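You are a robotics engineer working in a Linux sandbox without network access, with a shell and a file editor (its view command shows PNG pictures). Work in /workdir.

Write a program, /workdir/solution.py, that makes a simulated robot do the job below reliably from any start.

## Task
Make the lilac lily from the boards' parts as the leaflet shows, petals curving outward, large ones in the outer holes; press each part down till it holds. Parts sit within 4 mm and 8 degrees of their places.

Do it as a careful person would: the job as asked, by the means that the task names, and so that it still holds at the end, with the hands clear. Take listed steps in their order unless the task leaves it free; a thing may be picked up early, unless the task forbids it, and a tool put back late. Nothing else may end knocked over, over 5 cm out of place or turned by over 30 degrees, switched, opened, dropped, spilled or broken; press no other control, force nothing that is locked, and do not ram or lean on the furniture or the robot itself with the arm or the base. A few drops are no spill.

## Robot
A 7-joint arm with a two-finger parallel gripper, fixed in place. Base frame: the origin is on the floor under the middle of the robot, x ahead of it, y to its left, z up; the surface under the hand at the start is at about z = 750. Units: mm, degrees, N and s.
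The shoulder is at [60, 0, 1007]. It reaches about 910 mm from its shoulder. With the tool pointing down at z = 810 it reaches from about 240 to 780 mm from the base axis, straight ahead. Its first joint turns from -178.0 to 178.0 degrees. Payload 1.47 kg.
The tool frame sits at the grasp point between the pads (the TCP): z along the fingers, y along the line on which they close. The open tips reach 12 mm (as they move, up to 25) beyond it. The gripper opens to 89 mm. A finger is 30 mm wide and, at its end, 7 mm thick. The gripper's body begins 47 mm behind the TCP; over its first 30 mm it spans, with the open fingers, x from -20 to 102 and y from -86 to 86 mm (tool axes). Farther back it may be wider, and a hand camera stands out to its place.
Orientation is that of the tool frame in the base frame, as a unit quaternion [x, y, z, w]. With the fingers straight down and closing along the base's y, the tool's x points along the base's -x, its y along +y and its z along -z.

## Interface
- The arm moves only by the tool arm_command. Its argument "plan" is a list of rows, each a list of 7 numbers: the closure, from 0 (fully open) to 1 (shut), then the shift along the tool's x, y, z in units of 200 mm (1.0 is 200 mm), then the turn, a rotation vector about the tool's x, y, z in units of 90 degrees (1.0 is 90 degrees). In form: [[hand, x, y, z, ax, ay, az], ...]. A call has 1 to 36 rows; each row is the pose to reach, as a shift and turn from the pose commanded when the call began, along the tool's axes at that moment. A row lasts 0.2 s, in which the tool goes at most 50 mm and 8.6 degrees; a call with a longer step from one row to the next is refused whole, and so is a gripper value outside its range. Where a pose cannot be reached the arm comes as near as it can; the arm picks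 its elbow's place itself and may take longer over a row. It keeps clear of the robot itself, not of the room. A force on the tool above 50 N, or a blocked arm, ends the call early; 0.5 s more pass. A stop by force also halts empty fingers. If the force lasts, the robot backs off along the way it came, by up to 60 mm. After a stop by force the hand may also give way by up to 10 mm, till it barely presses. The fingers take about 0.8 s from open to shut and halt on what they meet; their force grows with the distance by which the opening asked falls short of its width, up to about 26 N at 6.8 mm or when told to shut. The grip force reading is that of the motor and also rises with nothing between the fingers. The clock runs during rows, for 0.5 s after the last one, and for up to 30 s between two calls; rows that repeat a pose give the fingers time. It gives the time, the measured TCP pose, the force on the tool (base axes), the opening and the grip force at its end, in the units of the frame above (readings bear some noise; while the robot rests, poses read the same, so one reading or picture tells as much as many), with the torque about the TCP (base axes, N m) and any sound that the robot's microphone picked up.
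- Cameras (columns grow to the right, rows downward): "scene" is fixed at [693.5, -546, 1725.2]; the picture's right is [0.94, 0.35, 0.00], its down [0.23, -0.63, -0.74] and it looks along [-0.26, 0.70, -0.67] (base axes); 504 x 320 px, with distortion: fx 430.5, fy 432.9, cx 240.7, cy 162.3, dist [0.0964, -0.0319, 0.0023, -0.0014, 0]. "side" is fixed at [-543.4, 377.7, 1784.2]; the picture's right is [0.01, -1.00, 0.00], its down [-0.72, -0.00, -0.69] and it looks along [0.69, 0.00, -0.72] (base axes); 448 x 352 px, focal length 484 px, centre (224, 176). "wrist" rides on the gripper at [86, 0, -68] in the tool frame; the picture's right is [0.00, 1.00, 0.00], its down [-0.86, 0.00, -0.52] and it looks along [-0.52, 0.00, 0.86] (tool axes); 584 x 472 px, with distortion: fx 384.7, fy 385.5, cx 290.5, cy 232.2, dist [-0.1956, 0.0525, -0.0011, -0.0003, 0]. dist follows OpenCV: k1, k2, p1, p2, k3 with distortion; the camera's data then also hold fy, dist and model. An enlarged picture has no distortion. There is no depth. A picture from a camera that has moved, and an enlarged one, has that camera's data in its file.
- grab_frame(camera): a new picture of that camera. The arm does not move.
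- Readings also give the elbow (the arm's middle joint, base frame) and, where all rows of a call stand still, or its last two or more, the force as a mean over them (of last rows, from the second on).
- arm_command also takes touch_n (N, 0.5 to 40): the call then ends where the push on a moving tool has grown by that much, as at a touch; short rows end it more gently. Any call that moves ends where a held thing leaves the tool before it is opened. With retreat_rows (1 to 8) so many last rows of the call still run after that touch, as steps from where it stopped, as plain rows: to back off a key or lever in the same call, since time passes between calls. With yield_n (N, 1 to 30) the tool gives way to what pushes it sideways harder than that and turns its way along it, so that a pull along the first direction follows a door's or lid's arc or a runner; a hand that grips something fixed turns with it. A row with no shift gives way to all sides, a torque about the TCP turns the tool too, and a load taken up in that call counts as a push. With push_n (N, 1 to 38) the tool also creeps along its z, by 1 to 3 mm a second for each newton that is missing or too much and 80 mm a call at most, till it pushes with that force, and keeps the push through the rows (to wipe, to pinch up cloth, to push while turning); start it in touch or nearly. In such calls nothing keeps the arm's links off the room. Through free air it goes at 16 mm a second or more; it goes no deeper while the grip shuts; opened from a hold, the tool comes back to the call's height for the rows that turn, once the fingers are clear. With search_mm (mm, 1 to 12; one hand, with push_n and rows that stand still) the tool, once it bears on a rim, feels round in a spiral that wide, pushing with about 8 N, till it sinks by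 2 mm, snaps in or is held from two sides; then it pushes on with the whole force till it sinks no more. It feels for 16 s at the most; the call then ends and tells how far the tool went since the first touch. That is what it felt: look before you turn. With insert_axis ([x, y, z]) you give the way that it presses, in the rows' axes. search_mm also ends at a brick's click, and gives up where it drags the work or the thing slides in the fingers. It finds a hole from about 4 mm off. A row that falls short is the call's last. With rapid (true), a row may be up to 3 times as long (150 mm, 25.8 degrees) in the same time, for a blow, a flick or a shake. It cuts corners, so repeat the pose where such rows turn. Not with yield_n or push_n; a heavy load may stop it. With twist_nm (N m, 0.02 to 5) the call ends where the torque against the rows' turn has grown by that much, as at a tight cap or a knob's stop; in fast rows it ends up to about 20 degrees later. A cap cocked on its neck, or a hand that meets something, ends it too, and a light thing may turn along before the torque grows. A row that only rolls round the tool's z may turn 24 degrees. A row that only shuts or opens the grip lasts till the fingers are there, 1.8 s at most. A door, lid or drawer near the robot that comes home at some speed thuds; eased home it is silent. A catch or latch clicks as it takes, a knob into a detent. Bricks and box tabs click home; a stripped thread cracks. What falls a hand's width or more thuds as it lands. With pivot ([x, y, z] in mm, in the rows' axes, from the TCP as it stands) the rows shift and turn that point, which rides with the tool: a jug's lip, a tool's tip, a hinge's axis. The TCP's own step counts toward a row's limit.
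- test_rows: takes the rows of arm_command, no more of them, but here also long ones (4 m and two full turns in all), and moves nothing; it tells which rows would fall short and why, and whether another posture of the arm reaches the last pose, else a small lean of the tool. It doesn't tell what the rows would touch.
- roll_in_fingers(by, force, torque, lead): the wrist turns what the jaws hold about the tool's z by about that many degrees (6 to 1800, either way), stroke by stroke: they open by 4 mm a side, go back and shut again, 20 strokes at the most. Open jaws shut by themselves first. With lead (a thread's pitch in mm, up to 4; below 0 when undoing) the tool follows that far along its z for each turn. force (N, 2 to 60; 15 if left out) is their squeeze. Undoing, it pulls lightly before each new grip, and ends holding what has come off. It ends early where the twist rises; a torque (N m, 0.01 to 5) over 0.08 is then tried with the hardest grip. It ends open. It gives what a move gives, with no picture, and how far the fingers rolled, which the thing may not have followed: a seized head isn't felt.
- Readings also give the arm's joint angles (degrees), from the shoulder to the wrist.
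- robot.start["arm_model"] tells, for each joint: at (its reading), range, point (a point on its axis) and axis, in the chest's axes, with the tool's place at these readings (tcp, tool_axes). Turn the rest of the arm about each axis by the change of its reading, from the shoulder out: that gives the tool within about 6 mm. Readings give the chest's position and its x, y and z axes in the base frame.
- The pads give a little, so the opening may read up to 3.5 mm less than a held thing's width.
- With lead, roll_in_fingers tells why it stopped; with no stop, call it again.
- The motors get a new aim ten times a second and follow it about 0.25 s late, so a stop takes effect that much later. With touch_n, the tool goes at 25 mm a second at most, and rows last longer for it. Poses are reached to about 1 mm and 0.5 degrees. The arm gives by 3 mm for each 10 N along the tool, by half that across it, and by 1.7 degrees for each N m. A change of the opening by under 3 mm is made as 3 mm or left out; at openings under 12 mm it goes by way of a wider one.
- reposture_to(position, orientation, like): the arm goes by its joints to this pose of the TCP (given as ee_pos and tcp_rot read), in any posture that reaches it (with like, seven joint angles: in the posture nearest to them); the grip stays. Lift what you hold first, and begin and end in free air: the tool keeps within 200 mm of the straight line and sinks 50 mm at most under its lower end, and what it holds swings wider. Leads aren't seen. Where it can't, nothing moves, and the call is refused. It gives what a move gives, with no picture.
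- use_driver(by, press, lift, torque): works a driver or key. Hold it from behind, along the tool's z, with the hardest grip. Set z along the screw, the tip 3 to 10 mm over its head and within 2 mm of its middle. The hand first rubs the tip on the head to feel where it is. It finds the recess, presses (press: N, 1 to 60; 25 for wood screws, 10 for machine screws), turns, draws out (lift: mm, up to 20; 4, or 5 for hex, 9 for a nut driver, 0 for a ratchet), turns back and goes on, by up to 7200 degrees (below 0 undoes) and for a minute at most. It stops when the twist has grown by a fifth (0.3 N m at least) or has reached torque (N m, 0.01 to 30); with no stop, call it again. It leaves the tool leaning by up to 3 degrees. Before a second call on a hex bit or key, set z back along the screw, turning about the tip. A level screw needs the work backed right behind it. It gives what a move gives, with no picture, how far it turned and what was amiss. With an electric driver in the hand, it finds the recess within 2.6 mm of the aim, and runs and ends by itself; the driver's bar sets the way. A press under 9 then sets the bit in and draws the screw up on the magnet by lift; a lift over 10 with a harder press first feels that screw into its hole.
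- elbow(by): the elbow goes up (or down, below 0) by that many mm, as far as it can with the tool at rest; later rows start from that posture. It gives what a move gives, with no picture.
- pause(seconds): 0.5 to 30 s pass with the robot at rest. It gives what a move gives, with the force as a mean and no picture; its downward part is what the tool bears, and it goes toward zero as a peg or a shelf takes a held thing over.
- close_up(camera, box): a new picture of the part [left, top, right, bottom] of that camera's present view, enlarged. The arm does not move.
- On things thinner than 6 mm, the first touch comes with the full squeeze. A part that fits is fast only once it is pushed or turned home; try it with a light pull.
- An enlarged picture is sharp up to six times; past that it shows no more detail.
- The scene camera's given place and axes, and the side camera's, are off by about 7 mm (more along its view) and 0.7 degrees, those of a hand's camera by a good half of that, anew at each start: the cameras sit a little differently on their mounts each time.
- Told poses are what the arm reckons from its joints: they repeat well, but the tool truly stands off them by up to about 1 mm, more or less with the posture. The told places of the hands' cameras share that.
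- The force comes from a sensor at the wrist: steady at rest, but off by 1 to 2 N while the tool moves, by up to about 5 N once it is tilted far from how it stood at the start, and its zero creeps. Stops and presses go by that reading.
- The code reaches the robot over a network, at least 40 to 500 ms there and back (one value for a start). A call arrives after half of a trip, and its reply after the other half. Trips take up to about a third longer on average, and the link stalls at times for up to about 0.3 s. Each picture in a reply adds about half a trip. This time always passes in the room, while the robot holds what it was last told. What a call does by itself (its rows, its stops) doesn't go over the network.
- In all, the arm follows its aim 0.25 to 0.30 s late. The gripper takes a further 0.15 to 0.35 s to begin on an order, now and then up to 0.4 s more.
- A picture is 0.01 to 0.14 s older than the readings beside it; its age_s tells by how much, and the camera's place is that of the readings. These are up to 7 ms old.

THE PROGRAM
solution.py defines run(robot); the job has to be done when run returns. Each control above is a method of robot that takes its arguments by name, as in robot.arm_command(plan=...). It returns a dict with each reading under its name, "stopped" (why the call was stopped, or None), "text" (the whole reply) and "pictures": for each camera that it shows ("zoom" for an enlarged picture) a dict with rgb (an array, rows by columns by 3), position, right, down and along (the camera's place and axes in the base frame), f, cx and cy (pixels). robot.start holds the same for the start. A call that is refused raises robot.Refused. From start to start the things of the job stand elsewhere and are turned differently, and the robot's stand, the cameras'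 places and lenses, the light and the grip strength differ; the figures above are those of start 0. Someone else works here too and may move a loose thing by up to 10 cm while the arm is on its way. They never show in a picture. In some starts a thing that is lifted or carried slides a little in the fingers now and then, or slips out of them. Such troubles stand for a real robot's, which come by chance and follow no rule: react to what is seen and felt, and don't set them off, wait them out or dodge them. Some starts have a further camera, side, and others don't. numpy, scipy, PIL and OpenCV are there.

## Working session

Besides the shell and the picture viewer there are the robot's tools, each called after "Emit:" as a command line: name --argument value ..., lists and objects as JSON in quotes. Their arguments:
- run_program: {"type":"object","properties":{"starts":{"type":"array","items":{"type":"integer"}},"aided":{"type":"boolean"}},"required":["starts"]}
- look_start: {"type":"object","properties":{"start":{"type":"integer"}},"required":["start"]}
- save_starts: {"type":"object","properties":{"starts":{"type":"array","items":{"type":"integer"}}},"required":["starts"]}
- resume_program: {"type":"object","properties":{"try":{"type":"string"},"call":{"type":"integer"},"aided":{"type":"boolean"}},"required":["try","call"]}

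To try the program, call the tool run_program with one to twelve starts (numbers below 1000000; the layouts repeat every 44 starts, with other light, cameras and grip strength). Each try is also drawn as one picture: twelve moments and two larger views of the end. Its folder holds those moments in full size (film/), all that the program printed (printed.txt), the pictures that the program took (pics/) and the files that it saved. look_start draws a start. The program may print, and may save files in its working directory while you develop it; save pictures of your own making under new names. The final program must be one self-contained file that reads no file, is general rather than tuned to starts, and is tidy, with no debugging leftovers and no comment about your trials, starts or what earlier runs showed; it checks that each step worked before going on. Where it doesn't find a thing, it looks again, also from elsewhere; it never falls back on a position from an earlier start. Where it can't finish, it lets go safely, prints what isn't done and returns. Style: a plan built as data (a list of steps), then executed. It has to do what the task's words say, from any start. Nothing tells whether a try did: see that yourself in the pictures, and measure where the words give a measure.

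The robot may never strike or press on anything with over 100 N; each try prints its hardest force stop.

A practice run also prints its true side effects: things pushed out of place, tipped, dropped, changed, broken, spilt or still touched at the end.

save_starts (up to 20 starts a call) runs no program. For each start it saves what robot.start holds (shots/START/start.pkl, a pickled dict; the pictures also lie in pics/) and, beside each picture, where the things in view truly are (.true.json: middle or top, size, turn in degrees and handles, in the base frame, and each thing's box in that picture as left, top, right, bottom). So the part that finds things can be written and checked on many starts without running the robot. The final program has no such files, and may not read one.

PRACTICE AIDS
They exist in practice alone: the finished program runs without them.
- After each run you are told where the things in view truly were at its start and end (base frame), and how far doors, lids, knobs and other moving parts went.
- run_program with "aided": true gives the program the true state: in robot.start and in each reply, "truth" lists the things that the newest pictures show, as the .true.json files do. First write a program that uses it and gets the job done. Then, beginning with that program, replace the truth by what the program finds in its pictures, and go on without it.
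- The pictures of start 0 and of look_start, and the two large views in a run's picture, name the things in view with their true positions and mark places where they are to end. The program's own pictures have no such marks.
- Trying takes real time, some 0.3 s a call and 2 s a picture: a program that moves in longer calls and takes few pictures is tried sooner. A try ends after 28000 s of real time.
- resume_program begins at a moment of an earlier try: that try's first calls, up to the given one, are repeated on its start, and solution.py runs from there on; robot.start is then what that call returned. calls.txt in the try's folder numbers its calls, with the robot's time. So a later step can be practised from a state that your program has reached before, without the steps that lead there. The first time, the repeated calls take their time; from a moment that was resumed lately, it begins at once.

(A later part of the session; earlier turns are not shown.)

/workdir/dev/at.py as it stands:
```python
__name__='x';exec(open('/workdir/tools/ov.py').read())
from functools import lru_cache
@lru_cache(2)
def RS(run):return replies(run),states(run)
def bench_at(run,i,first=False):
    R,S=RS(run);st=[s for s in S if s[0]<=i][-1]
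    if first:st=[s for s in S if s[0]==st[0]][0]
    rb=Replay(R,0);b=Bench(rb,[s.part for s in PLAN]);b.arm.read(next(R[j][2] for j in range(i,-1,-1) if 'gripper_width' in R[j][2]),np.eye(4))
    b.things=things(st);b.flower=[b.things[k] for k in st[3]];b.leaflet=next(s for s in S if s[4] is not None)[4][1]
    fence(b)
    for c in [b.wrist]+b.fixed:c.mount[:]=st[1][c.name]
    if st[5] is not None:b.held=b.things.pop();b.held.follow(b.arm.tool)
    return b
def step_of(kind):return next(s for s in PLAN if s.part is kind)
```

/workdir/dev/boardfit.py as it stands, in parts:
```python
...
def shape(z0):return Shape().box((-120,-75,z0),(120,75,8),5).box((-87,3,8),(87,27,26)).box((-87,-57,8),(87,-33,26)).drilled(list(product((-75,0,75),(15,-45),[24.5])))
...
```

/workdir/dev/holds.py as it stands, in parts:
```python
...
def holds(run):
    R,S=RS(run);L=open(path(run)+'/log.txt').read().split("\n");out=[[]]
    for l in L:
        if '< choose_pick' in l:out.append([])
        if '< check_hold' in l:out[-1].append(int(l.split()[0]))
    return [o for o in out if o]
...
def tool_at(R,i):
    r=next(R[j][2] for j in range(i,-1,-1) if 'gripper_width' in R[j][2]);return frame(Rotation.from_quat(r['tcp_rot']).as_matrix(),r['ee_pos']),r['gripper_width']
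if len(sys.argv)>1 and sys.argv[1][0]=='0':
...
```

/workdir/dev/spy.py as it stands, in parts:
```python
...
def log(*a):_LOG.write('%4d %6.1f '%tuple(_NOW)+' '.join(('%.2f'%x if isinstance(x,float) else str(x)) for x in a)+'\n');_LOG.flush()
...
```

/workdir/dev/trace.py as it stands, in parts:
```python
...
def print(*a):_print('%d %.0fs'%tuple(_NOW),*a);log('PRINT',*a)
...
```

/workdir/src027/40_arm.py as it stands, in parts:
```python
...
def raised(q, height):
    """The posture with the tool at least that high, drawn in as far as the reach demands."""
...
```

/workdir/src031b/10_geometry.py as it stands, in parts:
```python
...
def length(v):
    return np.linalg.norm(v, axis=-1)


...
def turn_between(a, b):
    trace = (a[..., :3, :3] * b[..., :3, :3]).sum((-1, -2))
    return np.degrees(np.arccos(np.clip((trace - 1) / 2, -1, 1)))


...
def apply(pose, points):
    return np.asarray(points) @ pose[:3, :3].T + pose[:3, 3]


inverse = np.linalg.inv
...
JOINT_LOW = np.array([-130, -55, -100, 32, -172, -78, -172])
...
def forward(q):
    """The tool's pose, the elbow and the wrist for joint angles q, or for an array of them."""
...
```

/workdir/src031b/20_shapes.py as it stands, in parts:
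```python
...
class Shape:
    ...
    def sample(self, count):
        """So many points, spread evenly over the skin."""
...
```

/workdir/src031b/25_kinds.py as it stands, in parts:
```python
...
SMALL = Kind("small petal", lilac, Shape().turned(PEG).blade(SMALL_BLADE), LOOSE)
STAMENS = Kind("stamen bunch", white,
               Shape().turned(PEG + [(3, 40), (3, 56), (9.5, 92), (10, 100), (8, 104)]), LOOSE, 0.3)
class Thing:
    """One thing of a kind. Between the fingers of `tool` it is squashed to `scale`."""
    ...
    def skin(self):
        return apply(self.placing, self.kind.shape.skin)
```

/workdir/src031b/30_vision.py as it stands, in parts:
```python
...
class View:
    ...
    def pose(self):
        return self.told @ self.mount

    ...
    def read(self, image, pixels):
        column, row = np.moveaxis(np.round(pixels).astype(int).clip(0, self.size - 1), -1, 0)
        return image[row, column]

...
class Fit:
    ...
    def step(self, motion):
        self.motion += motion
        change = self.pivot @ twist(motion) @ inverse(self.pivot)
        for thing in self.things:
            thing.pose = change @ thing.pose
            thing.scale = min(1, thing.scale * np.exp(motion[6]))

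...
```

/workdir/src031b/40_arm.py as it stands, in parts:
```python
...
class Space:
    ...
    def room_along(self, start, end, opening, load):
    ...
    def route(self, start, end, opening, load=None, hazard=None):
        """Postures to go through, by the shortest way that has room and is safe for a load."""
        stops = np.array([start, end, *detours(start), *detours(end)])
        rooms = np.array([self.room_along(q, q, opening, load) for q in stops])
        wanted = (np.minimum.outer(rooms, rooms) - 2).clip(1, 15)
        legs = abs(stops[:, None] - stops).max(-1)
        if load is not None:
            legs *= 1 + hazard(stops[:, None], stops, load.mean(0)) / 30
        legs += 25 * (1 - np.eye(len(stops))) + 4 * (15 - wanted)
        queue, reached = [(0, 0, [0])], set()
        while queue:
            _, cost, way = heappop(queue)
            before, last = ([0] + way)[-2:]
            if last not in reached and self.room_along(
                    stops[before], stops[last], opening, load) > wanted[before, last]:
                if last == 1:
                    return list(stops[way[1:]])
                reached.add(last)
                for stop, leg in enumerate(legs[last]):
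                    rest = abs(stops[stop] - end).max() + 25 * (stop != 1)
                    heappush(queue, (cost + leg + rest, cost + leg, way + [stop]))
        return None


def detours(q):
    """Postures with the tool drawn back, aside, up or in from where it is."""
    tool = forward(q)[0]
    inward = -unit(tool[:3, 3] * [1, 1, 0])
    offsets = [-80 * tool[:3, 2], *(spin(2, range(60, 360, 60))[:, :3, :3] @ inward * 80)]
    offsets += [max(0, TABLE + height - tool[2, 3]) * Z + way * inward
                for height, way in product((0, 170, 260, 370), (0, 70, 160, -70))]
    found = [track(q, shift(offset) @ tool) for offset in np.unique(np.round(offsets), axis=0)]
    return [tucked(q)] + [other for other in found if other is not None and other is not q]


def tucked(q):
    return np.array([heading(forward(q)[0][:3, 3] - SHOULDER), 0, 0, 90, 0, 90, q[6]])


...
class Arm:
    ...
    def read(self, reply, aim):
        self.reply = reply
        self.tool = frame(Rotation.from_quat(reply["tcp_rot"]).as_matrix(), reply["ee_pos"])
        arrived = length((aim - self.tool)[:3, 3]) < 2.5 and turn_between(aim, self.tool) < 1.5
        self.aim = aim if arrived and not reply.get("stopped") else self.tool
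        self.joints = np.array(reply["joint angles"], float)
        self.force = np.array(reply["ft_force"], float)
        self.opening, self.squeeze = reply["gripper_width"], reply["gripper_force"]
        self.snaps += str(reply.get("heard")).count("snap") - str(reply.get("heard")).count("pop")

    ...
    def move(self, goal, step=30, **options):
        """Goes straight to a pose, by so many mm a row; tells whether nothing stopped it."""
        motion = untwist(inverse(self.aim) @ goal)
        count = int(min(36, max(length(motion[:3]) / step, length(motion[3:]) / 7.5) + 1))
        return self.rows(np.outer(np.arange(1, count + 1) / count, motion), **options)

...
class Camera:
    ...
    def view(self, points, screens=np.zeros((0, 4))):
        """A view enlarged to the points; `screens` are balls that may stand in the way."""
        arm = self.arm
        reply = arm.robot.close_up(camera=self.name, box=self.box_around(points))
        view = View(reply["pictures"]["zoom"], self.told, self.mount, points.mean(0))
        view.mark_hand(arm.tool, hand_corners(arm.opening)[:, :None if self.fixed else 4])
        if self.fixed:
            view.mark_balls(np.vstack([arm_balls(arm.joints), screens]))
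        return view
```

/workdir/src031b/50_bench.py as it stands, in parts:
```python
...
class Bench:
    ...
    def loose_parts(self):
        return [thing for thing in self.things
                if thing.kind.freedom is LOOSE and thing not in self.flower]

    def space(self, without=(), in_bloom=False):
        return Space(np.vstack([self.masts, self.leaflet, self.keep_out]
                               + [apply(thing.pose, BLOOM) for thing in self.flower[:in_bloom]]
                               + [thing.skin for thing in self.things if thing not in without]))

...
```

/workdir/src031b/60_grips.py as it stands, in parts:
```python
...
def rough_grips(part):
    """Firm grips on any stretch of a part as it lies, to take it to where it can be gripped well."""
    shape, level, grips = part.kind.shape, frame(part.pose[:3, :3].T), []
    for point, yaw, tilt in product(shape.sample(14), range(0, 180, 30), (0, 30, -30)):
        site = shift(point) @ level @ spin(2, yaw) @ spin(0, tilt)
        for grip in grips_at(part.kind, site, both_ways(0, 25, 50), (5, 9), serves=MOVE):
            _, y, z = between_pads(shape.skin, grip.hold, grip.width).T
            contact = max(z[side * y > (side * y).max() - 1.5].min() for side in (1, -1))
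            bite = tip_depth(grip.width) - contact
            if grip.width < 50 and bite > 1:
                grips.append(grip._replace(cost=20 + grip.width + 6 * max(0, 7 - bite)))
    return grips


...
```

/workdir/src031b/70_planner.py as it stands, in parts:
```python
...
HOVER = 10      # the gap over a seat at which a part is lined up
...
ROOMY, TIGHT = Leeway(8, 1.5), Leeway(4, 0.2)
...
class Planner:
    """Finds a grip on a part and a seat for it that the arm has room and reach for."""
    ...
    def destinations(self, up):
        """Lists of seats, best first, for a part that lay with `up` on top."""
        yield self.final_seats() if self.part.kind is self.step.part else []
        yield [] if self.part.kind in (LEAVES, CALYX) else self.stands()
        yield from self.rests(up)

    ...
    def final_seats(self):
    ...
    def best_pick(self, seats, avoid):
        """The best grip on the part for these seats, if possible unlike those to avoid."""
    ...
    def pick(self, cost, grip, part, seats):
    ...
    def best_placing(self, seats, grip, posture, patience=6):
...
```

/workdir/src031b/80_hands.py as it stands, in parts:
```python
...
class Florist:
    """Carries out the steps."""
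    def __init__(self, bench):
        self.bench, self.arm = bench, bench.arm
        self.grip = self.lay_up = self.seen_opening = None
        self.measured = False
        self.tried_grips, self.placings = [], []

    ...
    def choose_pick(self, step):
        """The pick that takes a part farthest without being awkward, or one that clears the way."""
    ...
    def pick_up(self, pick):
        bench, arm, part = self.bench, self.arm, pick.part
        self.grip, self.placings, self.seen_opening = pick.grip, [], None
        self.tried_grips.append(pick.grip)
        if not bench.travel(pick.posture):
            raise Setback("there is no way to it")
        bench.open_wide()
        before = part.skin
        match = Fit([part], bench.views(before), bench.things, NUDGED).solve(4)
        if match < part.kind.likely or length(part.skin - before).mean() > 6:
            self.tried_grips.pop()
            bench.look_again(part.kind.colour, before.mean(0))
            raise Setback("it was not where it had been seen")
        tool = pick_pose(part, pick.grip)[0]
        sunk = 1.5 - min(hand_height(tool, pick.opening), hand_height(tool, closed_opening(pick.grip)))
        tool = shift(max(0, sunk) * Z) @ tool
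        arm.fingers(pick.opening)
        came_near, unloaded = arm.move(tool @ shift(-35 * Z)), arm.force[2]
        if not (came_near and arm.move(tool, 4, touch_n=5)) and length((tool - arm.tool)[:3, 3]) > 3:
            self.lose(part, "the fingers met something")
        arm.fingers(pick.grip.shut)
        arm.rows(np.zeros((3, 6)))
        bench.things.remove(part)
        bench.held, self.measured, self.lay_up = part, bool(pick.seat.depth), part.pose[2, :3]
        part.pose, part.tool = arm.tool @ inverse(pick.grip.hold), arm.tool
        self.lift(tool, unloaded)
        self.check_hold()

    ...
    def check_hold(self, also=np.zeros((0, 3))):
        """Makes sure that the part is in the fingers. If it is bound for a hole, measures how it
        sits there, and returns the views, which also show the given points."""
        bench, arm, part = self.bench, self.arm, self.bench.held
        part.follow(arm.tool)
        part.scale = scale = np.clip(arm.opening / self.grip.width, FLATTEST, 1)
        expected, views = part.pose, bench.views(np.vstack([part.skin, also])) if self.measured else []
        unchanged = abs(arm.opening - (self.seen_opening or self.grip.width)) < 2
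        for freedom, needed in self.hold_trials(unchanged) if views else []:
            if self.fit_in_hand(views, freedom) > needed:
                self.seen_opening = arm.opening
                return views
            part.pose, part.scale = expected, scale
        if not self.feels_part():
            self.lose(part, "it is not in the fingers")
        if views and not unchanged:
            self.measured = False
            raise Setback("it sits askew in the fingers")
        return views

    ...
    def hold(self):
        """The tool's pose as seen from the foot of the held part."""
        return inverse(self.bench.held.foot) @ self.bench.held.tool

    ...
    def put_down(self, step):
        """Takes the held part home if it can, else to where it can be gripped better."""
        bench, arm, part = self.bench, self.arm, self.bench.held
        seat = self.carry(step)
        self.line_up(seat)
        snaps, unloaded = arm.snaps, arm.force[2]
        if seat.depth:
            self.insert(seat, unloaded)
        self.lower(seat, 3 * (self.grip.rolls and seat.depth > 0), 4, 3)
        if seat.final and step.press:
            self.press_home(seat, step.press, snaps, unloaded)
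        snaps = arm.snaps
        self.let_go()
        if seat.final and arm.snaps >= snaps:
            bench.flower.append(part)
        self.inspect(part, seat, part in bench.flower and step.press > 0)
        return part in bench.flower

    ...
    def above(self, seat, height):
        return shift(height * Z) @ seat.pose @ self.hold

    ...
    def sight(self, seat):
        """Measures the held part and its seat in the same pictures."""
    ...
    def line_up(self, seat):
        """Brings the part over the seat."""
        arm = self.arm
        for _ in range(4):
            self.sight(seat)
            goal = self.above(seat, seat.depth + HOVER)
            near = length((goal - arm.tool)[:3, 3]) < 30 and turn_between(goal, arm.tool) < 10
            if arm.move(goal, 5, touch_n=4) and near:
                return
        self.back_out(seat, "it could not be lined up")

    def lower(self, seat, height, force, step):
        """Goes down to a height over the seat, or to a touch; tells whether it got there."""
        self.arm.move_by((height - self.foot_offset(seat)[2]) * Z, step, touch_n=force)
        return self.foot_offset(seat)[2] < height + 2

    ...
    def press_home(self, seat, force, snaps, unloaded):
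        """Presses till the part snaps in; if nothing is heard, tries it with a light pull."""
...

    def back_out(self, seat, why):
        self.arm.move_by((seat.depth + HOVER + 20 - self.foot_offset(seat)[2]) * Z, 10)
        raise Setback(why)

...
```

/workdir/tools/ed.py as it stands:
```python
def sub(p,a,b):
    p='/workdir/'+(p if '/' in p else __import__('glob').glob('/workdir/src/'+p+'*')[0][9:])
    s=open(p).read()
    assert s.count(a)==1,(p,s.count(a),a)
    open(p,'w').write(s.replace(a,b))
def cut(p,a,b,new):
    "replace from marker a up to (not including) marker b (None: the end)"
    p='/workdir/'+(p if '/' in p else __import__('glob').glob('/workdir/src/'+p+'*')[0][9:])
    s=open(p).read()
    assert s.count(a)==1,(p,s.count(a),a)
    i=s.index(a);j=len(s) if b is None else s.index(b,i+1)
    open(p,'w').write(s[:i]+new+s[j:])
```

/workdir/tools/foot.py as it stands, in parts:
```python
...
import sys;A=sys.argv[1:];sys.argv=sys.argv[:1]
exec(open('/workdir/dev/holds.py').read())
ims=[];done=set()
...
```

View /workdir/view/m.png

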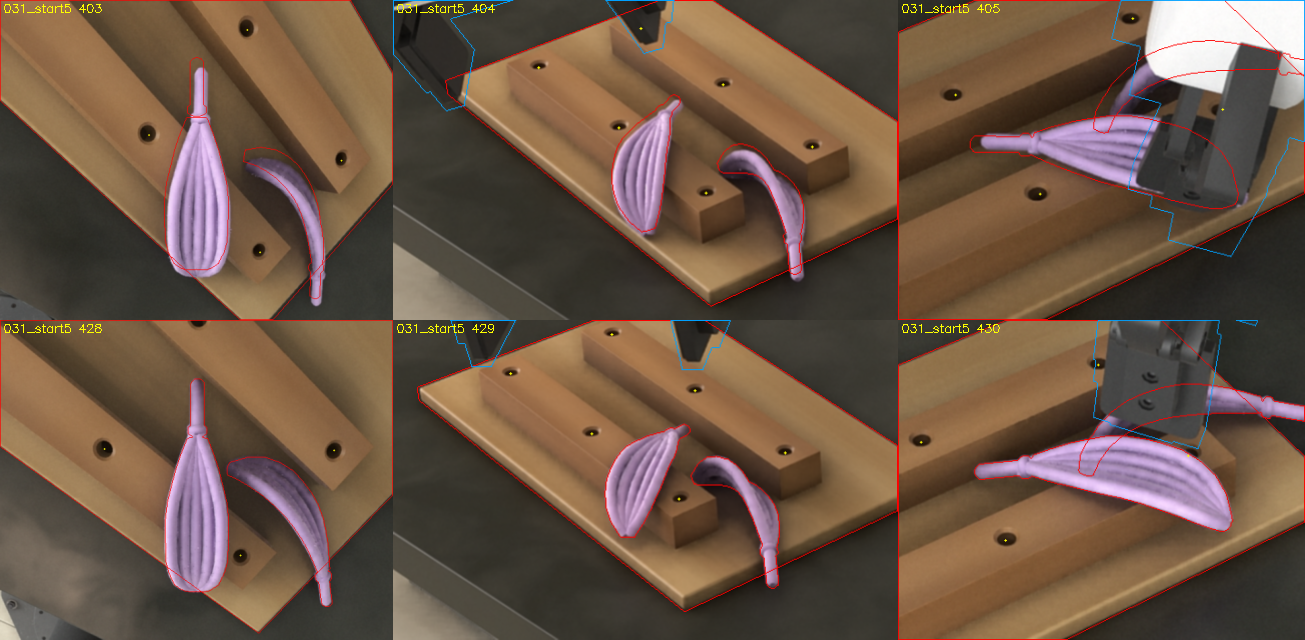

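```bash
cd /workdir; cat > tools/gs.py <<'E'
"grip statistics: gs.py GLOB"
import re,glob,sys,collections,numpy as np
rows=[]
for d in sorted(glob.glob('/workdir/runs/'+sys.argv[1])):
    T=open(d+'/log.txt').read().split('< choose_pick ')
    for prev,t in zip(T,T[1:]):
        h=t.split('\n')[0];m=re.search(r'^(\w+).*cost (\d+)/(\d+) up \[(.*?)\] hold \[(.*?)\] z \[(.*?)\] w ([\d.]+) open \d+ tilt (\d+)',h)
        v=lambda s:np.array(s.split(),float)
        if 'not where it had' in t.split('check_hold')[0] or 'met something' in t or 'stopped on its' in t.split('check_hold')[0]:continue
        lost='not in the fingers' in t or 'askew' in t
        first=t.split('PRINT')[0]
        out='ok' if not lost else 'TRANSIT' if '< check_hold' in first else 'GRIP'
        if out=='ok' and ('did not find' in t or 'did not snap' in t):out='hole'
        if out=='ok' and '< insert' in t and '< inspect False' in t:out='fell'
        rows.append((m[1],float(m[7]),int(m[3]),v(m[4]),v(m[5]),v(m[6]),int(m[8]),out,d.split('/')[-1][1:3]+'_'+d.split('start')[-1]+':'+prev.split('\n')[-1].split()[0],'< insert' in t or 'in_hand' in t))
if __name__=='__main__':
  G=collections.defaultdict(list)
  for k,w,c,up,h,z,tilt,out,where,meas in rows:
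    if k not in('small','large'):continue
    typ='edge' if abs(h[0])<.6 and w>26 and meas else 'face' if meas else 'move'
    G[(k,typ,('standing' if up[2]>90 else 'lying')+(' g%d'%(c//5*5) if typ=='edge' else ''))].append((out,where))
  for key in sorted(G):print(*key,len(G[key]),' '.join('%s@%s'%o for o in G[key] if o[0]!='ok'))
E
python tools/gs.py '0[23][8901]_start*'
```

```text
large edge lying g15 2 
large edge lying g20 1 
large edge standing g0 49 TRANSIT@30_29:155 TRANSIT@31_2:359
large face lying 41 fell@28_17:279 TRANSIT@28_7:525 hole@31_5:241 fell@31_52:205 hole@31_52:250 fell@31_52:474
large move lying 9 
small edge lying g20 2 GRIP@31_5:426 GRIP@31_5:451
small edge lying g25 1 GRIP@31_5:400
small edge lying g45 1 
small edge standing g10 6 hole@28_17:396
small edge standing g15 14 hole@28_10:379 TRANSIT@31_12:464 fell@31_2:609
small edge standing g20 20 TRANSIT@28_24:439 hole@28_7:646 TRANSIT@31_11:443 TRANSIT@31_2:743 hole@31_52:740 TRANSIT@31_9:614 hole@31_9:683
small edge standing g25 2 hole@28_17:472
small edge standing g30 13 TRANSIT@30_29:769 TRANSIT@31_2:836 TRANSIT@31_9:545
small face lying 57 GRIP@30_16:533 fell@30_29:571 hole@30_4:404 fell@31_12:508 TRANSIT@31_5:513
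small move lying 53 TRANSIT@28_24:551 TRANSIT@28_7:853 GRIP@31_12:564 TRANSIT@31_12:678 GRIP@31_12:704 GRIP@31_12:727 TRANSIT@31_5:668
```

```bash
cd /workdir; cat > /tmp/t5.py <<'E'
import sys;sys.argv=['x','0[23][8901]_start*'];__name__='y'
exec(open('/workdir/tools/gs.py').read())
for r in sorted(rows,key=lambda r:(r[0],r[4][2])):
    if r[0] in('small','large') and not r[9]:print(r[0][0],'w%.0f g%d'%r[1:3],'up%s h%s z%s'%tuple(str(x.round().astype(int)).replace('  ',' ').replace('  ',' ') for x in r[3:6]),'t%d'%r[6],'' if r[7]=='ok' else r[7]+' '+r[8])
E
python /tmp/t5.py
```

```text
l w6 g26 up[ 1 71 -71] h[ -5 6 -13] z[ 37 -38 85] t30 
l w6 g26 up[ 0 70 -72] h[ 7 7 -10] z[-59 -42 69] t38 
l w7 g27 up[ 0 73 -69] h[10 9 -3] z[-80 -56 21] t56 
l w12 g18 up[-91 -24 33] h[-26 26 64] z[ 91 -29 -30] t20 
l w12 g18 up[-91 -24 33] h[-26 26 64] z[ 91 -29 -30] t20 
l w12 g16 up[-91 -24 33] h[-24 28 64] z[ 97 -20 -16] t13 
l w4 g33 up[-68 -53 51] h[-29 1 65] z[ 68 53 -51] t0 
l w8 g29 up[ 58 -64 51] h[24 28 83] z[-58 64 -51] t0 
l w9 g32 up[-57 -60 57] h[-25 40 86] z[ 57 60 -57] t0 
s w7 g42 up[ -1 82 -58] h[ 10 11 -10] z[-49 -68 54] t30 
s w9 g35 up[-82 -51 26] h[-16 -13 6] z[ 82 51 -26] t0 TRANSIT 31_5:668
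s w9 g14 up[ 90 -38 19] h[20 3 48] z[-97 -5 -25] t8 
s w9 g14 up[ 90 -38 19] h[20 3 48] z[-97 -5 -25] t8 
s w9 g4 up[-83 -51 22] h[-17 3 49] z[100 0 0] t6 
s w10 g0 up[-84 -51 21] h[-17 5 55] z[100 0 0] t3 
s w12 g6 up[-83 -52 21] h[-17 10 66] z[ 82 -18 -54] t32 
s w11 g23 up[-62 -72 29] h[-27 11 66] z[100 0 0] t10 
s w11 g23 up[-62 -72 29] h[-27 11 66] z[100 0 0] t10 
s w11 g23 up[-62 -72 29] h[-27 11 66] z[100 0 0] t10 
s w11 g23 up[-62 -72 29] h[-27 11 66] z[100 0 0] t10 
s w11 g23 up[-62 -72 29] h[-27 11 66] z[100 0 0] t10 
s w11 g23 up[-62 -72 29] h[-27 11 66] z[100 0 0] t10 
s w11 g23 up[-62 -72 29] h[-27 11 66] z[100 0 0] t10 
s w11 g23 up[-62 -72 29] h[-27 11 66] z[100 0 0] t10 
s w11 g23 up[-62 -72 29] h[-27 11 66] z[100 0 0] t10 
s w11 g23 up[-62 -72 29] h[-27 11 66] z[100 0 0] t10 
s w11 g23 up[-62 -72 29] h[-27 11 66] z[100 0 0] t10 
s w11 g23 up[-62 -72 29] h[-27 11 66] z[100 0 0] t10 
s w11 g23 up[-62 -72 29] h[-27 11 66] z[100 0 0] t10 
s w11 g23 up[-62 -72 29] h[-27 11 66] z[100 0 0] t10 
s w11 g23 up[-62 -72 29] h[-27 11 66] z[100 0 0] t10 
s w11 g23 up[-62 -72 29] h[-27 11 66] z[100 0 0] t10 
s w11 g23 up[-62 -72 29] h[-27 11 66] z[100 0 0] t10 
s w11 g23 up[-62 -72 29] h[-27 11 66] z[100 0 0] t10 
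s w11 g23 up[-62 -72 29] h[-27 11 66] z[100 0 0] t10 
s w11 g23 up[-62 -72 29] h[-27 11 66] z[100 0 0] t10 
s w11 g23 up[-62 -72 29] h[-27 11 66] z[100 0 0] t10 
s w11 g23 up[-62 -72 29] h[-27 11 66] z[100 0 0] t10 
s w11 g23 up[-62 -72 29] h[-27 11 66] z[100 0 0] t10 
s w11 g23 up[-62 -72 29] h[-27 11 66] z[100 0 0] t10 
s w7 g27 up[ 80 -58 14] h[25 -3 68] z[-80 58 -14] t0 
s w27 g30 up[ 1 96 -26] h[ 0 33 68] z[ 0 -97 26] t1 
s w6 g26 up[-86 -50 10] h[-26 2 72] z[ 86 50 -10] t0 
s w25 g45 up[-62 -73 28] h[-9 2 78] z[ 62 73 -28] t0 
s w7 g50 up[ -1 81 -58] h[ 2 54 82] z[-22 -96 15] t30 GRIP 31_12:564
s w7 g47 up[ 19 97 -17] h[-6 54 83] z[ 23 -97 9] t25 
s w14 g34 up[ 1 97 -25] h[-11 47 85] z[ 61 -75 24] t38 
s w8 g28 up[-84 -51 20] h[-28 13 86] z[ 84 51 -20] t0 
s w14 g45 up[-60 -74 30] h[-24 8 87] z[ 60 74 -30] t0 
s w11 g31 up[ 1 97 -26] h[ 9 48 87] z[-61 -79 6] t38 TRANSIT 28_7:853
s w11 g38 up[ 0 97 -25] h[-10 48 87] z[ 59 -81 2] t38 GRIP 31_12:727
s w6 g26 up[-84 -50 21] h[-27 12 87] z[ 84 50 -21] t0 
s w12 g36 up[ 0 92 -39] h[ 5 50 88] z[-38 -93 3] t30 TRANSIT 31_12:678
s w29 g49 up[ 28 -93 23] h[ 0 6 88] z[-28 93 -23] t0 
s w11 g37 up[ 36 91 -18] h[16 45 89] z[-85 -52 -2] t38 
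s w8 g29 up[ 1 97 -25] h[-8 49 89] z[ 44 -87 -22] t38 GRIP 31_12:704
s w8 g41 up[ -1 97 -25] h[ 5 50 90] z[-37 -89 -28] t38 
s w9 g36 up[ 1 97 -25] h[-3 50 90] z[ 16 -96 -24] t30 
s w9 g36 up[ 0 97 -25] h[-3 50 90] z[ 16 -96 -24] t30 
s w8 g36 up[ 0 97 -25] h[-2 50 90] z[ 12 -96 -25] t30 
s w8 g31 up[ 1 97 -25] h[-7 50 90] z[ 37 -89 -28] t38 
s w9 g41 up[ 0 97 -25] h[ 3 50 92] z[-23 -90 -36] t38 TRANSIT 28_24:551
```

```bash
cd /workdir; PYTHONPATH=tools python - <<'E'
from ed import *
sub('60','''            if grip.width < 50 and bite > 1:
                grips.append(grip._replace(cost=20 + grip.width + 6 * max(0, 7 - bite)))
''','''            endwise = max(0, np.ptp(shape.corners @ grip.hold[:3, 1]) - 60)
            if grip.width < 50 and bite > 1:
                grips.append(grip._replace(cost=20 + grip.width + 6 * max(0, 7 - bite) + endwise))
''')
E
cat > /tmp/t6.py <<'E'
import sys;sys.argv=['x']
exec(open('/workdir/dev/at.py').read())
import time
for run,i in (('031_start12',564),('031_start12',678),('031_start12',704),('031_start12',727),('031_start5',479),('030_start4',494)):
    b=bench_at(run,i);f=Florist(b);t=time.time();R,S=RS(run)
    part=min((p for p in b.loose_parts() if p.kind is SMALL),key=lambda p:-p.pose[2,1]);P=Planner(b,step_of(SMALL),part)
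    print(run,i,100*part.pose[2,:3])
    for k,seats in enumerate(P.destinations(part.pose[2,:3])):
        p=P.best_pick(seats,[])
        if p:print('   ',k,'c%.0f/%.0f'%(p.cost,p.grip.cost),'h',p.grip.hold[:3,3].round(),'z',(100*p.grip.hold[:3,2]).round(),'y',(100*p.grip.hold[:3,1]).round(),'w%.0f'%p.grip.width,'->',(100*p.seat.turn[2,:3]).round(),'drop %.0f'%p.seat.spot[2])
E
OMP_NUM_THREADS=1 python /tmp/t6.py
```

```text
031_start12 564 [ -0.9  81.2 -58.4]
    3 c118/56 h [-1. 54. 84.] z [  3. -98.  19.] y [100.   3.   3.] w11 -> [78. 39. 49.] drop 2
    4 c86/66 h [ 0. 17. 38.] z [  1. -81.  58.] y [100.   3.   3.] w27 -> [ -1.  81. -58.] drop 2
031_start12 678 [  0.3  92.  -39.3]
    3 c88/40 h [ 5. 50. 88.] z [-38. -93.   3.] y [ 65. -24.  73.] w12 -> [ 95.  29. -10.] drop 2
    4 c55/30 h [ 0. 36. 68.] z [ -0. -87.  50.] y [100.  -0.  -0.] w27 -> [  0.  92. -39.] drop 2
031_start12 704 [  1.3  96.9 -24.7]
    3 c93/47 h [-10.  48.  87.] z [ 59. -80.   6.] y [ 49.  30. -82.] w12 -> [-95.  29. -10.] drop 2
    4 c73/54 h [-3. 54. 82.] z [ -1. -97.  25.] y [-83. -13. -54.] w9 -> [  1.  97. -25.] drop 2
031_start12 727 [  0.5  96.9 -24.8]
    3 c93/48 h [14. 48. 83.] z [-61. -72.  33.] y [ 75. -38.  55.] w15 -> [ 95.  29. -10.] drop 2
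    4 c73/54 h [-3. 54. 82.] z [ -1. -97.  25.] y [86. 12. 49.] w10 -> [  1.  97. -25.] drop 2
031_start5 479 [ -1.3  96.8 -25.1]
    3 c92/45 h [-12.  45.  83.] z [ 60. -70.  38.] y [ 78.  40. -48.] w16 -> [-95.  29. -10.] drop 2
    4 c72/55 h [-1. 54. 83.] z [  1. -97.  25.] y [100.   3.   8.] w11 -> [ -1.  97. -25.] drop 2
030_start4 494 [  1.2  96.8 -25.2]
    1 c170/46 h [ 0. 39. 79.] z [  -0. -100.   -0.] y [-100.    0.    0.] w26 -> [  0.   0. 100.] drop 10
    3 c97/30 h [ 0. 33. 68.] z [ -0. -97.  26.] y [-100.    0.    0.] w27 -> [51. 30. 81.] drop 2
    4 c43/27 h [-1. 13. -4.] z [ -1. -97.  25.] y [-98.   6.  17.] w7 -> [  1.  97. -25.] drop 2
```

```bash
cd /workdir; python tools/lg.py 031_start12 678 760 | grep -E "choose|PRINT| r[0-9]|pick_up" | cut -c1-140; python tools/ov.py 3 0.7 031_start12:707,708,709,730,731,732
```

```text
678 < choose_pick small@[549 271 780] cost 84/36 up [0.3 92 -39] hold [5.2 49 87] z [-37 -92 3.4] w 11 open 21 tilt 30 cpu 3.0
688 r3 [523.6 174.5 793.3] F [2.1 -0.2 4.1] w 4.80 26.10
704 PRINT small: it is not in the fingers
704 < choose_pick small@[483 182 762] cost 81/29 up [1.3 96 -24] hold [-7.6 49 89] z [44 -87 -21] w 7.8 open 22 tilt 38 cpu 3.1
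712 r1 [569.5 132.2 791.5] F [2 0.3 4.5] w 4.80 26.20
713 r3 [569.9 131.7 791.8] F [2.2 0 4.5] w 5.30 26.00
715 r6 [567.8 132 836.7] F [1 0.3 1.1] w 0.00 22.50 LEFT
727 PRINT small: it is not in the fingers
727 < choose_pick small@[486 183 763] cost 85/38 up [0.5 96 -24] hold [-9.7 48 87] z [58 -80 2.3] w 11 open 26 tilt 38 cpu 3.0
749 PRINT small: it is not in the fingers
749 < choose_pick small@[459 168 763] cost 78/34 up [0.8 96 -25] hold [-11 46 84] z [61 -75 24] w 13 open 29 tilt 38 cpu 3.6
757 r1 [551.7 143 789] F [2.4 -0.7 3.3] w 5.90 26.60
758 r3 [552.2 142.5 789.6] F [2.1 -1.1 4.4] w 4.80 25.90
```

View /workdir/view/m.png

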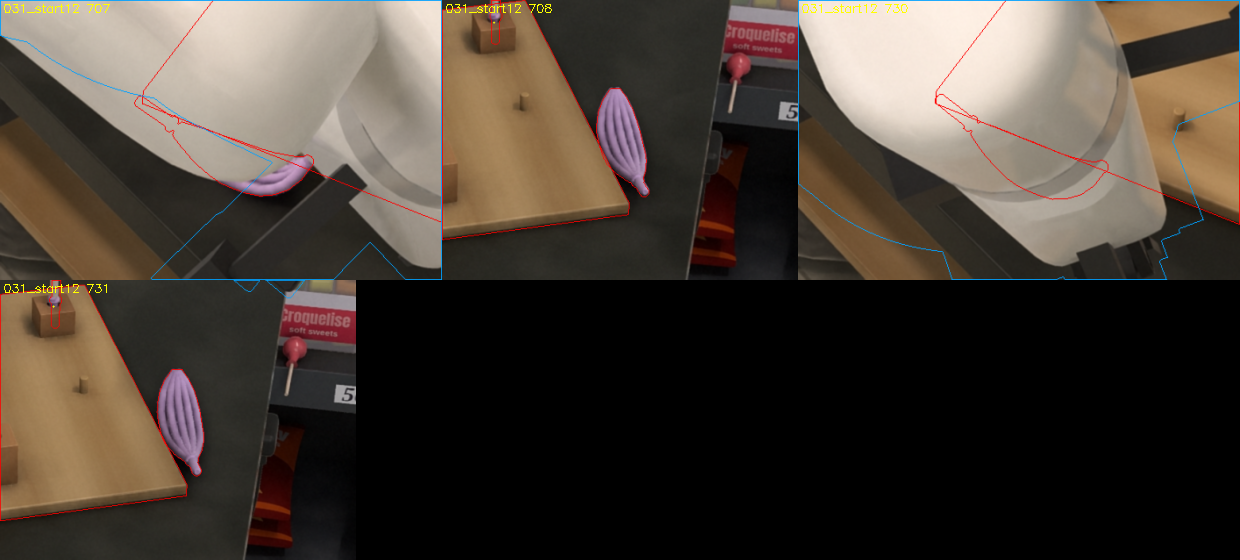

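```bash
cd /workdir; cat > /tmp/t7.py <<'E'
import sys;sys.argv=['x','0[23][8901]_start*'];__name__='y'
exec(open('/workdir/tools/gs.py').read());ROWS=rows
sys.argv=['x'];exec(open('/workdir/dev/holds.py').read())
for r in ROWS:
    if r[0] in('small','large') and not r[9] and (r[3][1]>60 or r[7]!='ok'):
        run,i=r[8].split(':');run='0'+run.replace('_','_start');i=int(i);R,S=RS(run)
        j=next(j for j in range(i+1,i+40) if R[j][1].get('touch_n')==5)
        tool=tool_at(R,j)[0];b=bench_at(run,i);p=min(b.loose_parts(),key=lambda p:length(apply(inverse(p.pose),tool[:3,3])-r[4]))
        sq=Thing(p.kind,p.pose,tool,.5);F=R[j+2][2].get('ft_force')
        print(r[8],r[7],'h',r[4].round(),'y',(100*(inverse(p.pose)@tool)[:3,1]).round(),'ext %.0f sink %.0f'%(np.ptp(p.skin@tool[:3,1]),p.skin[:,2].min()-sq.skin[:,2].min()),'F',F,'w',R[j+2][2].get('gripper_width'))
E
OMP_NUM_THREADS=1 python /tmp/t7.py
```

```text
28_24:365 ok h [16. 45. 89.] y [-30.  56. -77.] ext 58 sink 5 F [2.1, 1.3, 3.8] w 5.2
28_24:551 TRANSIT h [ 3. 50. 92.] y [-31. -28.  91.] ext 74 sink 7 F [-0.9, 1.8, 4.5] w 5.2
28_7:853 TRANSIT h [ 9. 48. 87.] y [ 47. -30.  83.] ext 69 sink 6 F [0.3, 0.0, 7.1] w 6.1
30_4:289 ok h [10.  9. -3.] y [ 53. -83. -16.] ext 71 sink 8 F [-1.1, 0.6, 4.3] w 5.6
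30_4:494 ok h [-3. 50. 90.] y [ 30.  27. -92.] ext 75 sink 8 F [0.9, -2.2, 4.4] w 5.6
31_12:564 GRIP h [ 2. 54. 82.] y [40.  7. 91.] ext 84 sink 4 F [-0.3, -1.4, 5.1] w 4.8
31_12:678 TRANSIT h [ 5. 50. 88.] y [ 66. -23.  72.] ext 63 sink 5 F [2.1, -0.2, 4.1] w 4.8
31_12:704 GRIP h [-8. 49. 89.] y [  7.  27. -96.] ext 77 sink 8 F [2.2, 0.0, 4.5] w 5.3
31_12:727 GRIP h [-10.  48.  87.] y [-43. -31.  85.] ext 70 sink 6 F [1.0, -0.1, 0.6] w 0.0
31_12:749 ok h [-11.  47.  85.] y [ 68.  33. -65.] ext 56 sink 5 F [2.1, -1.1, 4.4] w 4.8
31_2:870 ok h [ 10.  11. -10.] y [ 87. -45.  22.] ext 25 sink -0 F [-1.0, 0.0, 1.0] w 3.0
31_5:479 ok h [ 5. 50. 90.] y [ -8. -26.  96.] ext 78 sink 8 F [-0.3, -0.2, 3.9] w 5.8
31_5:546 ok h [-6. 54. 83.] y [-19. -13. -97.] ext 91 sink 0 F [1.4, -0.9, 2.9] w 3.8
31_5:668 TRANSIT h [-16. -13.   6.] y [-57.  76. -31.] ext 26 sink -0 F [0.6, 0.7, -0.1] w 2.6
31_5:695 ok h [-3. 50. 90.] y [-29. -28.  92.] ext 75 sink 8 F [0.9, -3.0, 5.1] w 5.8
31_52:440 ok h [  7.   7. -10.] y [-44.  88.  17.] ext 74 sink 8 F [-0.6, 1.1, 5.2] w 6.0
31_52:516 ok h [ -5.   6. -13.] y [-65. -75.  -7.] ext 60 sink 7 F [0.3, 0.2, 2.8] w 4.7
31_52:805 ok h [ 0. 33. 68.] y [-100.    1.   -1.] ext 27 sink 0 F [-1.4, 0.0, 0.7] w 12.7
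31_52:839 ok h [-7. 50. 90.] y [  9. -27.  96.] ext 77 sink 8 F [-0.3, -0.6, 4.6] w 5.7
31_9:474 ok h [-2. 50. 90.] y [ 21.  26. -94.] ext 77 sink 8 F [0.4, 1.9, 4.6] w 5.6
```

```bash
cd /workdir; PYTHONPATH=tools python - <<'E'
from ed import *
sub('60','''            endwise = max(0, np.ptp(shape.corners @ grip.hold[:3, 1]) - 60)
''','''            endwise = 50 * (grip.hold[:3, 1] @ lengthwise) ** 2
''')
sub('60','''    for point, yaw, tilt in product(shape.sample(14)''','''    lengthwise = np.linalg.eigh(np.cov(shape.skin.T))[1][:, -1]
    for point, yaw, tilt in product(shape.sample(14)''')
E
sed -i "s/('030_start4',494))/('030_start4',494),('031_start9',474),('031_start52',839),('031_start5',695))/; s/if p:print/if p and k<4:print/" /tmp/t6.py; OMP_NUM_THREADS=1 python /tmp/t6.py; grep -A8 "def sample" src/20*; grep -E "^(805|839|440|516) " /tmp/tr.txt | cut -c1-200;  grep -E "^870 " /tmp/tr.txt | cut -c1-200
```

```text
031_start12 564 [ -0.9  81.2 -58.4]
    3 c118/56 h [-1. 54. 84.] z [  3. -98.  19.] y [100.   3.   3.] w11 -> [78. 39. 49.] drop 2
031_start12 678 [  0.3  92.  -39.3]
    3 c108/54 h [ 5. 50. 88.] z [-38. -93.   3.] y [-65.  24. -73.] w12 -> [ 95.  29. -10.] drop 2
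031_start12 704 [  1.3  96.9 -24.7]
    3 c105/55 h [-14.  43.  79.] z [ 44. -90.   0.] y [ 78.  38. -49.] w18 -> [-95.  29. -10.] drop 2
031_start12 727 [  0.5  96.9 -24.8]
    3 c100/56 h [14. 48. 83.] z [-61. -72.  33.] y [ 75. -38.  55.] w15 -> [ 95.  29. -10.] drop 2
031_start5 479 [ -1.3  96.8 -25.1]
    3 c97/50 h [-12.  45.  83.] z [ 60. -70.  38.] y [ 78.  40. -48.] w16 -> [-95.  29. -10.] drop 2
030_start4 494 [  1.2  96.8 -25.2]
    1 c170/46 h [ 0. 39. 79.] z [  -0. -100.   -0.] y [-100.    0.    0.] w26 -> [  0.   0. 100.] drop 10
    3 c97/30 h [ 0. 33. 68.] z [ -0. -97.  26.] y [-100.    0.    0.] w27 -> [51. 30. 81.] drop 2
031_start9 474 [ -0.1  96.7 -25.4]
    3 c101/58 h [-4. 41. 92.] z [ 19. -81. -56.] y [97.  6. 23.] w23 -> [-51.  30.  81.] drop 1
031_start52 839 [  0.6  96.9 -24.9]
    1 c144/46 h [ 0. 39. 79.] z [  -0. -100.   -0.] y [-100.    0.    0.] w26 -> [  0.   0. 100.] drop 10
    3 c91/30 h [ 0. 33. 68.] z [ -0. -97.  26.] y [-100.    0.    0.] w27 -> [51. 30. 81.] drop 1
031_start5 695 [  0.5  96.8 -25.1]
    3 c102/66 h [ 2. 54. 91.] z [ -8. -98. -17.] y [ 98.  -5. -18.] w10 -> [78. 39. 49.] drop 2
    def sample(self, count):
        """So many points, spread evenly over the skin."""
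        chosen, distance = [], length(self.skin - self.middle)
        for _ in range(count):
            chosen.append(self.skin[distance.argmax()])
            reach = length(self.skin - chosen[-1])
            distance = np.minimum(distance, reach) if len(chosen) > 1 else reach
        return np.array(chosen)

440 large c107 up[0 70 -72] h[7 7 -10] w6.5 t38: 2.9/25.0 m [0 0 0 0 0 0] |457 REST => F up[100 2 8]
516 large c85 up[1 71 -71] h[-5 6 -13] w5.7 t30: 2.9/23.7 m [0 0 0 0 0 0] |531 REST => F up[-95 29 12]
805 small c97 up[1 96 -26] h[0 33 68] w27.1 t1: 12.7/28.2 m [0 0 0 0 0 0] |821 REST => F up[67 44 60]
839 small c71 up[1 97 -25] h[-7 50 90] w7.9 t38: 3.1/25.8 m [0 0 0 0 0 0] |853 REST => F up[-79 52 32]
870 small c84 up[-1 82 -58] h[10 11 -10] w6.9 t30: 3.0/24.6 m.09 [0 0 0 0 0 0] |884 REST => F up[97 20 14]
870 small c63 up[90 -40 20] h[22 11 69] w11.6 t31: !884 small petal: it was not where it had been seen
```

```bash
cd /workdir; cp src031b/60* src/; PYTHONPATH=tools python - <<'E'
from ed import *
sub('40','''        rooms = np.array([self.room_along(q, q, opening, load) for q in stops])
''','''        rooms = np.array([self.room_along(q, q, opening, load) for q in stops])
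        stops, rooms = (a[(rooms > 12) | (np.arange(len(rooms)) < 2)] for a in (stops, rooms))
''')
cut('80','''        """Brings the part over the seat."""''','''    def lower(''','''        """Brings the part over the seat. One that is to be laid down may touch down early."""
        arm = self.arm
        for _ in range(4):
            self.sight(seat)
            goal = self.above(seat, seat.depth + HOVER)
            near = length((goal - arm.tool)[:3, 3]) < 30 and turn_between(goal, arm.tool) < 10
            if not arm.move(goal, 5, touch_n=4):
                break
            if near:
                return
        if seat.depth:
            self.back_out(seat, "it could not be lined up")

''')
sub('80','''        arm = self.arm
        for more in (0, 8):
''','''        arm = self.arm
        if self.lower(seat, -7, 4, 3) and arm.snaps == snaps:
            self.back_out(seat, "it met nothing to snap into")
        for more in (0, 8):
''')
sub('80','''        self.lower(seat, 3 * (self.grip.rolls and seat.depth > 0), 4, 3)
        if seat.final and step.press:
            self.press_home(seat, step.press, snaps, unloaded)
''','''        if seat.final and step.press:
            self.press_home(seat, step.press, snaps, unloaded)
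        else:
            self.lower(seat, 3 * (self.grip.rolls and seat.depth > 0), 4, 3)
''')
sub('80','''        if views and not unchanged:
''','''        if views and (self.knocked or not unchanged):
''')
sub('80','''                self.seen_opening = arm.opening
''','''                self.seen_opening, self.knocked = arm.opening, False
''')
sub('80','''        self.measured = False
        self.tried''','''        self.measured = self.knocked = False
        self.tried''')
sub('80','''self.grip, self.placings, self.seen_opening = pick.grip, [], None''','''self.grip, self.placings, self.seen_opening, self.knocked = pick.grip, [], None, False''')
sub('80','''    def back_out(self, seat, why):
''','''    def back_out(self, seat, why):
        self.knocked = True
''')
E
cat > /tmp/t8.py <<'E'
import sys;sys.argv=['x']
exec(open('/workdir/dev/at.py').read())
import time
b=bench_at('031_start1',659);f=Florist(b);t=time.time();st=step_of(STAMENS)
p=f.choose_pick(st);print(p.cost,p.grip.hold[:3,2:].T,time.time()-t)
b=bench_at('031_start1',676);P=Planner(b,st,b.held,TIGHT);load=apply(inverse(b.held.tool),b.held.skin[::5])
g=p.grip._replace(lead=inverse(b.held.foot)@b.held.tool);seats=P.final_seats()
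for _ in range(3):
    pl=P.best_placing(seats,g,b.arm.joints);t=time.time();w=b.space().route(b.arm.joints,pl.posture,21,load,b.hazard)
    print(pl.cost,forward(pl.posture)[0][:3,3],w and [forward(q)[0][:3,3] for q in w],time.time()-t);seats=[s for s in seats if s is not pl.seat]
E
OMP_NUM_THREADS=1 python /tmp/t8.py
```

```text
26.160597579541076 [[ -0.    0.   -1. ]
 [  0.   -0.  104.8]] 0.5793418884277344
20.94738897517093 [ 587.1  316.8 1094.1] None 0.29064393043518066
24.656213615047267 [ 587.1  316.8 1094.1] None 0.2696511745452881
23.975046165821677 [ 587.3  316.8 1094.1] None 0.28817200660705566
```

```bash
cd /workdir; PYTHONPATH=tools python - <<'E'
from ed import *
sub('40','''    """Postures with the tool drawn back, aside, up or in from where it is."""''','''    """Postures with the tool drawn back, aside, up or in from where it is, or the whole arm raised."""''')
sub('40','''    return [tucked(q)] + [other''','''    raised = (q - np.outer((7, 18), np.eye(7)[1])).clip(JOINT_LOW)
    return [tucked(q), *raised] + [other''')
E
OMP_NUM_THREADS=1 python /tmp/t8.py; python tools/lg.py 031_start2 622 668 | grep -v swing | cut -c1-150; python tools/lg.py 031_start9 700 716 | grep -v swing | cut -c1-150
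```

```text
26.160597579541076 [[ -0.    0.   -1. ]
 [  0.   -0.  104.8]] 0.5775108337402344
20.94738897517093 [ 587.1  316.8 1094.1] [array([ 574. ,  309.2, 1168.4]), array([ 587.1,  316.8, 1094.1])] 0.11909937858581543
24.656213615047267 [ 587.1  316.8 1094.1] [array([ 574.2,  308.7, 1168.4]), array([ 587.1,  316.8, 1094.1])] 0.11154937744140625
23.975046165821677 [ 587.3  316.8 1094.1] [array([ 574.2,  309.1, 1168.4]), array([ 587.3,  316.8, 1094.1])] 0.10373950004577637
627 in_hand 0.93 sc 0.47 small err[0.5 -0.1 0.5] tilt 7/6 yaw 50/52
629 < find_again holder err[0.2 0 0.1] tilt 0/0 yaw 2/82
629 ! refused reposture_to it found no way there; nothing moved [41 -13.2 9.3 110.3 -22.7 63.4 -125.7] from [68.7 4.2 2.1 125.9 31.8 45.7 88.8]
632 > line_up calyx [9.1 5.2 20] final=True up [0 0 100] yaw -60
635 in_hand 0.72 sc 0.47 small err[-0.2 -2.2 0.7] tilt 2/3 yaw -87/-79
635 fit confirm 0.81 [0.1 -0.1 0.1 0 0 -0.1] small err[0.9 -0.5 0.4] tilt 1/0 yaw 34/34
639 in_hand 0.65 sc 0.48 small err[2.8 -2.8 0.1] tilt 3/2 yaw -87/-79
639 fit confirm 0.81 [0 -0.2 0.1 0 0 0] small err[0.9 -0.7 0.5] tilt 1/0 yaw 34/34
641 r10 {touch_n: 3} [467.7 335.1 1023.8] F [-0.3 0.6 1.1] w 12.90 28.20 TOUCH
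641 < lower False h 16.2
642 r6 {push_n: 6.2} [467.7 335.1 1023.4] F [0.1 0.5 6.8] w 12.90 27.60
643 r1 [468 335.3 1023.5] F [-0.3 0.1 4.5] w 12.90 28.00
644 r1 [467.9 335.3 1023.6] F [-0.3 0.3 2.7] w 12.90 28.00
645 r6 {push_n: 6.2, search_mm: 4} [470.6 333.7 1008.3] F [-0.7 0.3 2.2] w 12.90 28.00 stopped in row 6: it sank and bears again, or is held from t
648 in_hand 0.60 sc 0.47 small err[2.7 -2.2 0.3] tilt 1/3 yaw -87/-78
648 in_hand 0.61 sc 0.47 small err[3.2 -1.8 -0.2] tilt 2/3 yaw -83/-78
648 in_hand 0.60 sc 0.47 small err[2.7 -2.2 0.3] tilt 1/3 yaw -87/-78
648 fit confirm 0.79 [0.3 -0.1 -0.1 0 0 -0] small err[0.2 -0.8 0.4] tilt 1/0 yaw 34/34
648 < insert [3.6 0.2 1.3] cpu 1.9
649 r1 {touch_n: 4} [470.6 333.8 1008.2] F [-0.7 0.3 3.9] w 12.90 27.90
650 r6 {push_n: 16.2} [471.7 334.6 1006.5] F [-2 -1.5 16.3] w 12.90 27.70 snap
651 r1 [471.4 334.2 1006.5] F [-1.1 -0.2 9.9] w 12.90 27.60
652 r1 [471.5 334.4 1006.5] F [-1.4 -0.1 6.3] w 12.90 28.30
653 r1 [471.2 334 1006.7] F [-1.1 0.6 3.7] w 12.90 28.00
659 fit confirm 0.73 [-0.3 0.2 -0.1 0 0 -0] small err[4.3 -2.8 -0.3] tilt 1/0 yaw -88/-78
659 fit inspect 0.68 small err[-1.4 0.1 0.7] tilt 3/0 yaw -77/-78
659 < inspect False [-0.7 -3.1 1.6 -2.5 0.9 9.7] up [-1.9 -4.2 99.9]
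659 < choose_pick small@[460 335 918] cost 53/32 up [-1.9 -4.2 99] hold [0 11 93] z [0 0 -100] w 27 open 35 tilt 3
663 fit pick_up 0.58 [1 0.2 -0.4 -0.9 -1.5 -1] small err[-0.1 0 0.5] tilt 1/0 yaw -78/-78
700 < find_again holder err[-0.5 0 -0.3] tilt 0/0 yaw 0/-10 cpu 2.2
702 > line_up calyx [9.1 5.2 20] final=True up [0 0 100] yaw -60
705 in_hand 0.76 sc 0.48 small err[-0.8 -0.3 -0.5] tilt 1/0 yaw 45/45
705 fit confirm 0.72 [0.3 -0.2 0 0 0 0.1] small err[-1 -0.4 0] tilt 0/0 yaw -75/-75
706 r9 {touch_n: 4} [452.8 -235.5 1039.2] F [-1.6 0.7 2.8] w 13.20 25.50
709 in_hand 0.73 sc 0.48 small err[0 -0.7 0] tilt 1/1 yaw 45/45
709 fit confirm 0.75 [0 0 -0.1 0 0 -0.1] small err[-0.9 -0.4 -0] tilt 0/0 yaw -75/-75
710 r1 {touch_n: 4} [452.7 -235.7 1038.3] F [-1.3 0.7 2.6] w 13.20 25.50
711 r10 {touch_n: 3} [452.8 -235.6 1019] F [-1.5 0.8 2.9] w 13.20 25.80
714 in_hand 0.69 sc 0.48 small err[5.1 -5.7 3.9] tilt 13/0 yaw 45/45
714 < check_hold [-5.1 0.8 -1.7 0.2 12.3 -1.6]
714 fit confirm 0.76 [-0.1 -0.1 0 0 0 -0.1] small err[-1 -0.5 -0.1] tilt 0/0 yaw -75/-75
715 r4 [452.5 -235.3 1050.3] F [-1.9 1 2.7] w 13.20 25.50
715 PRINT small: it did not find the hole
```

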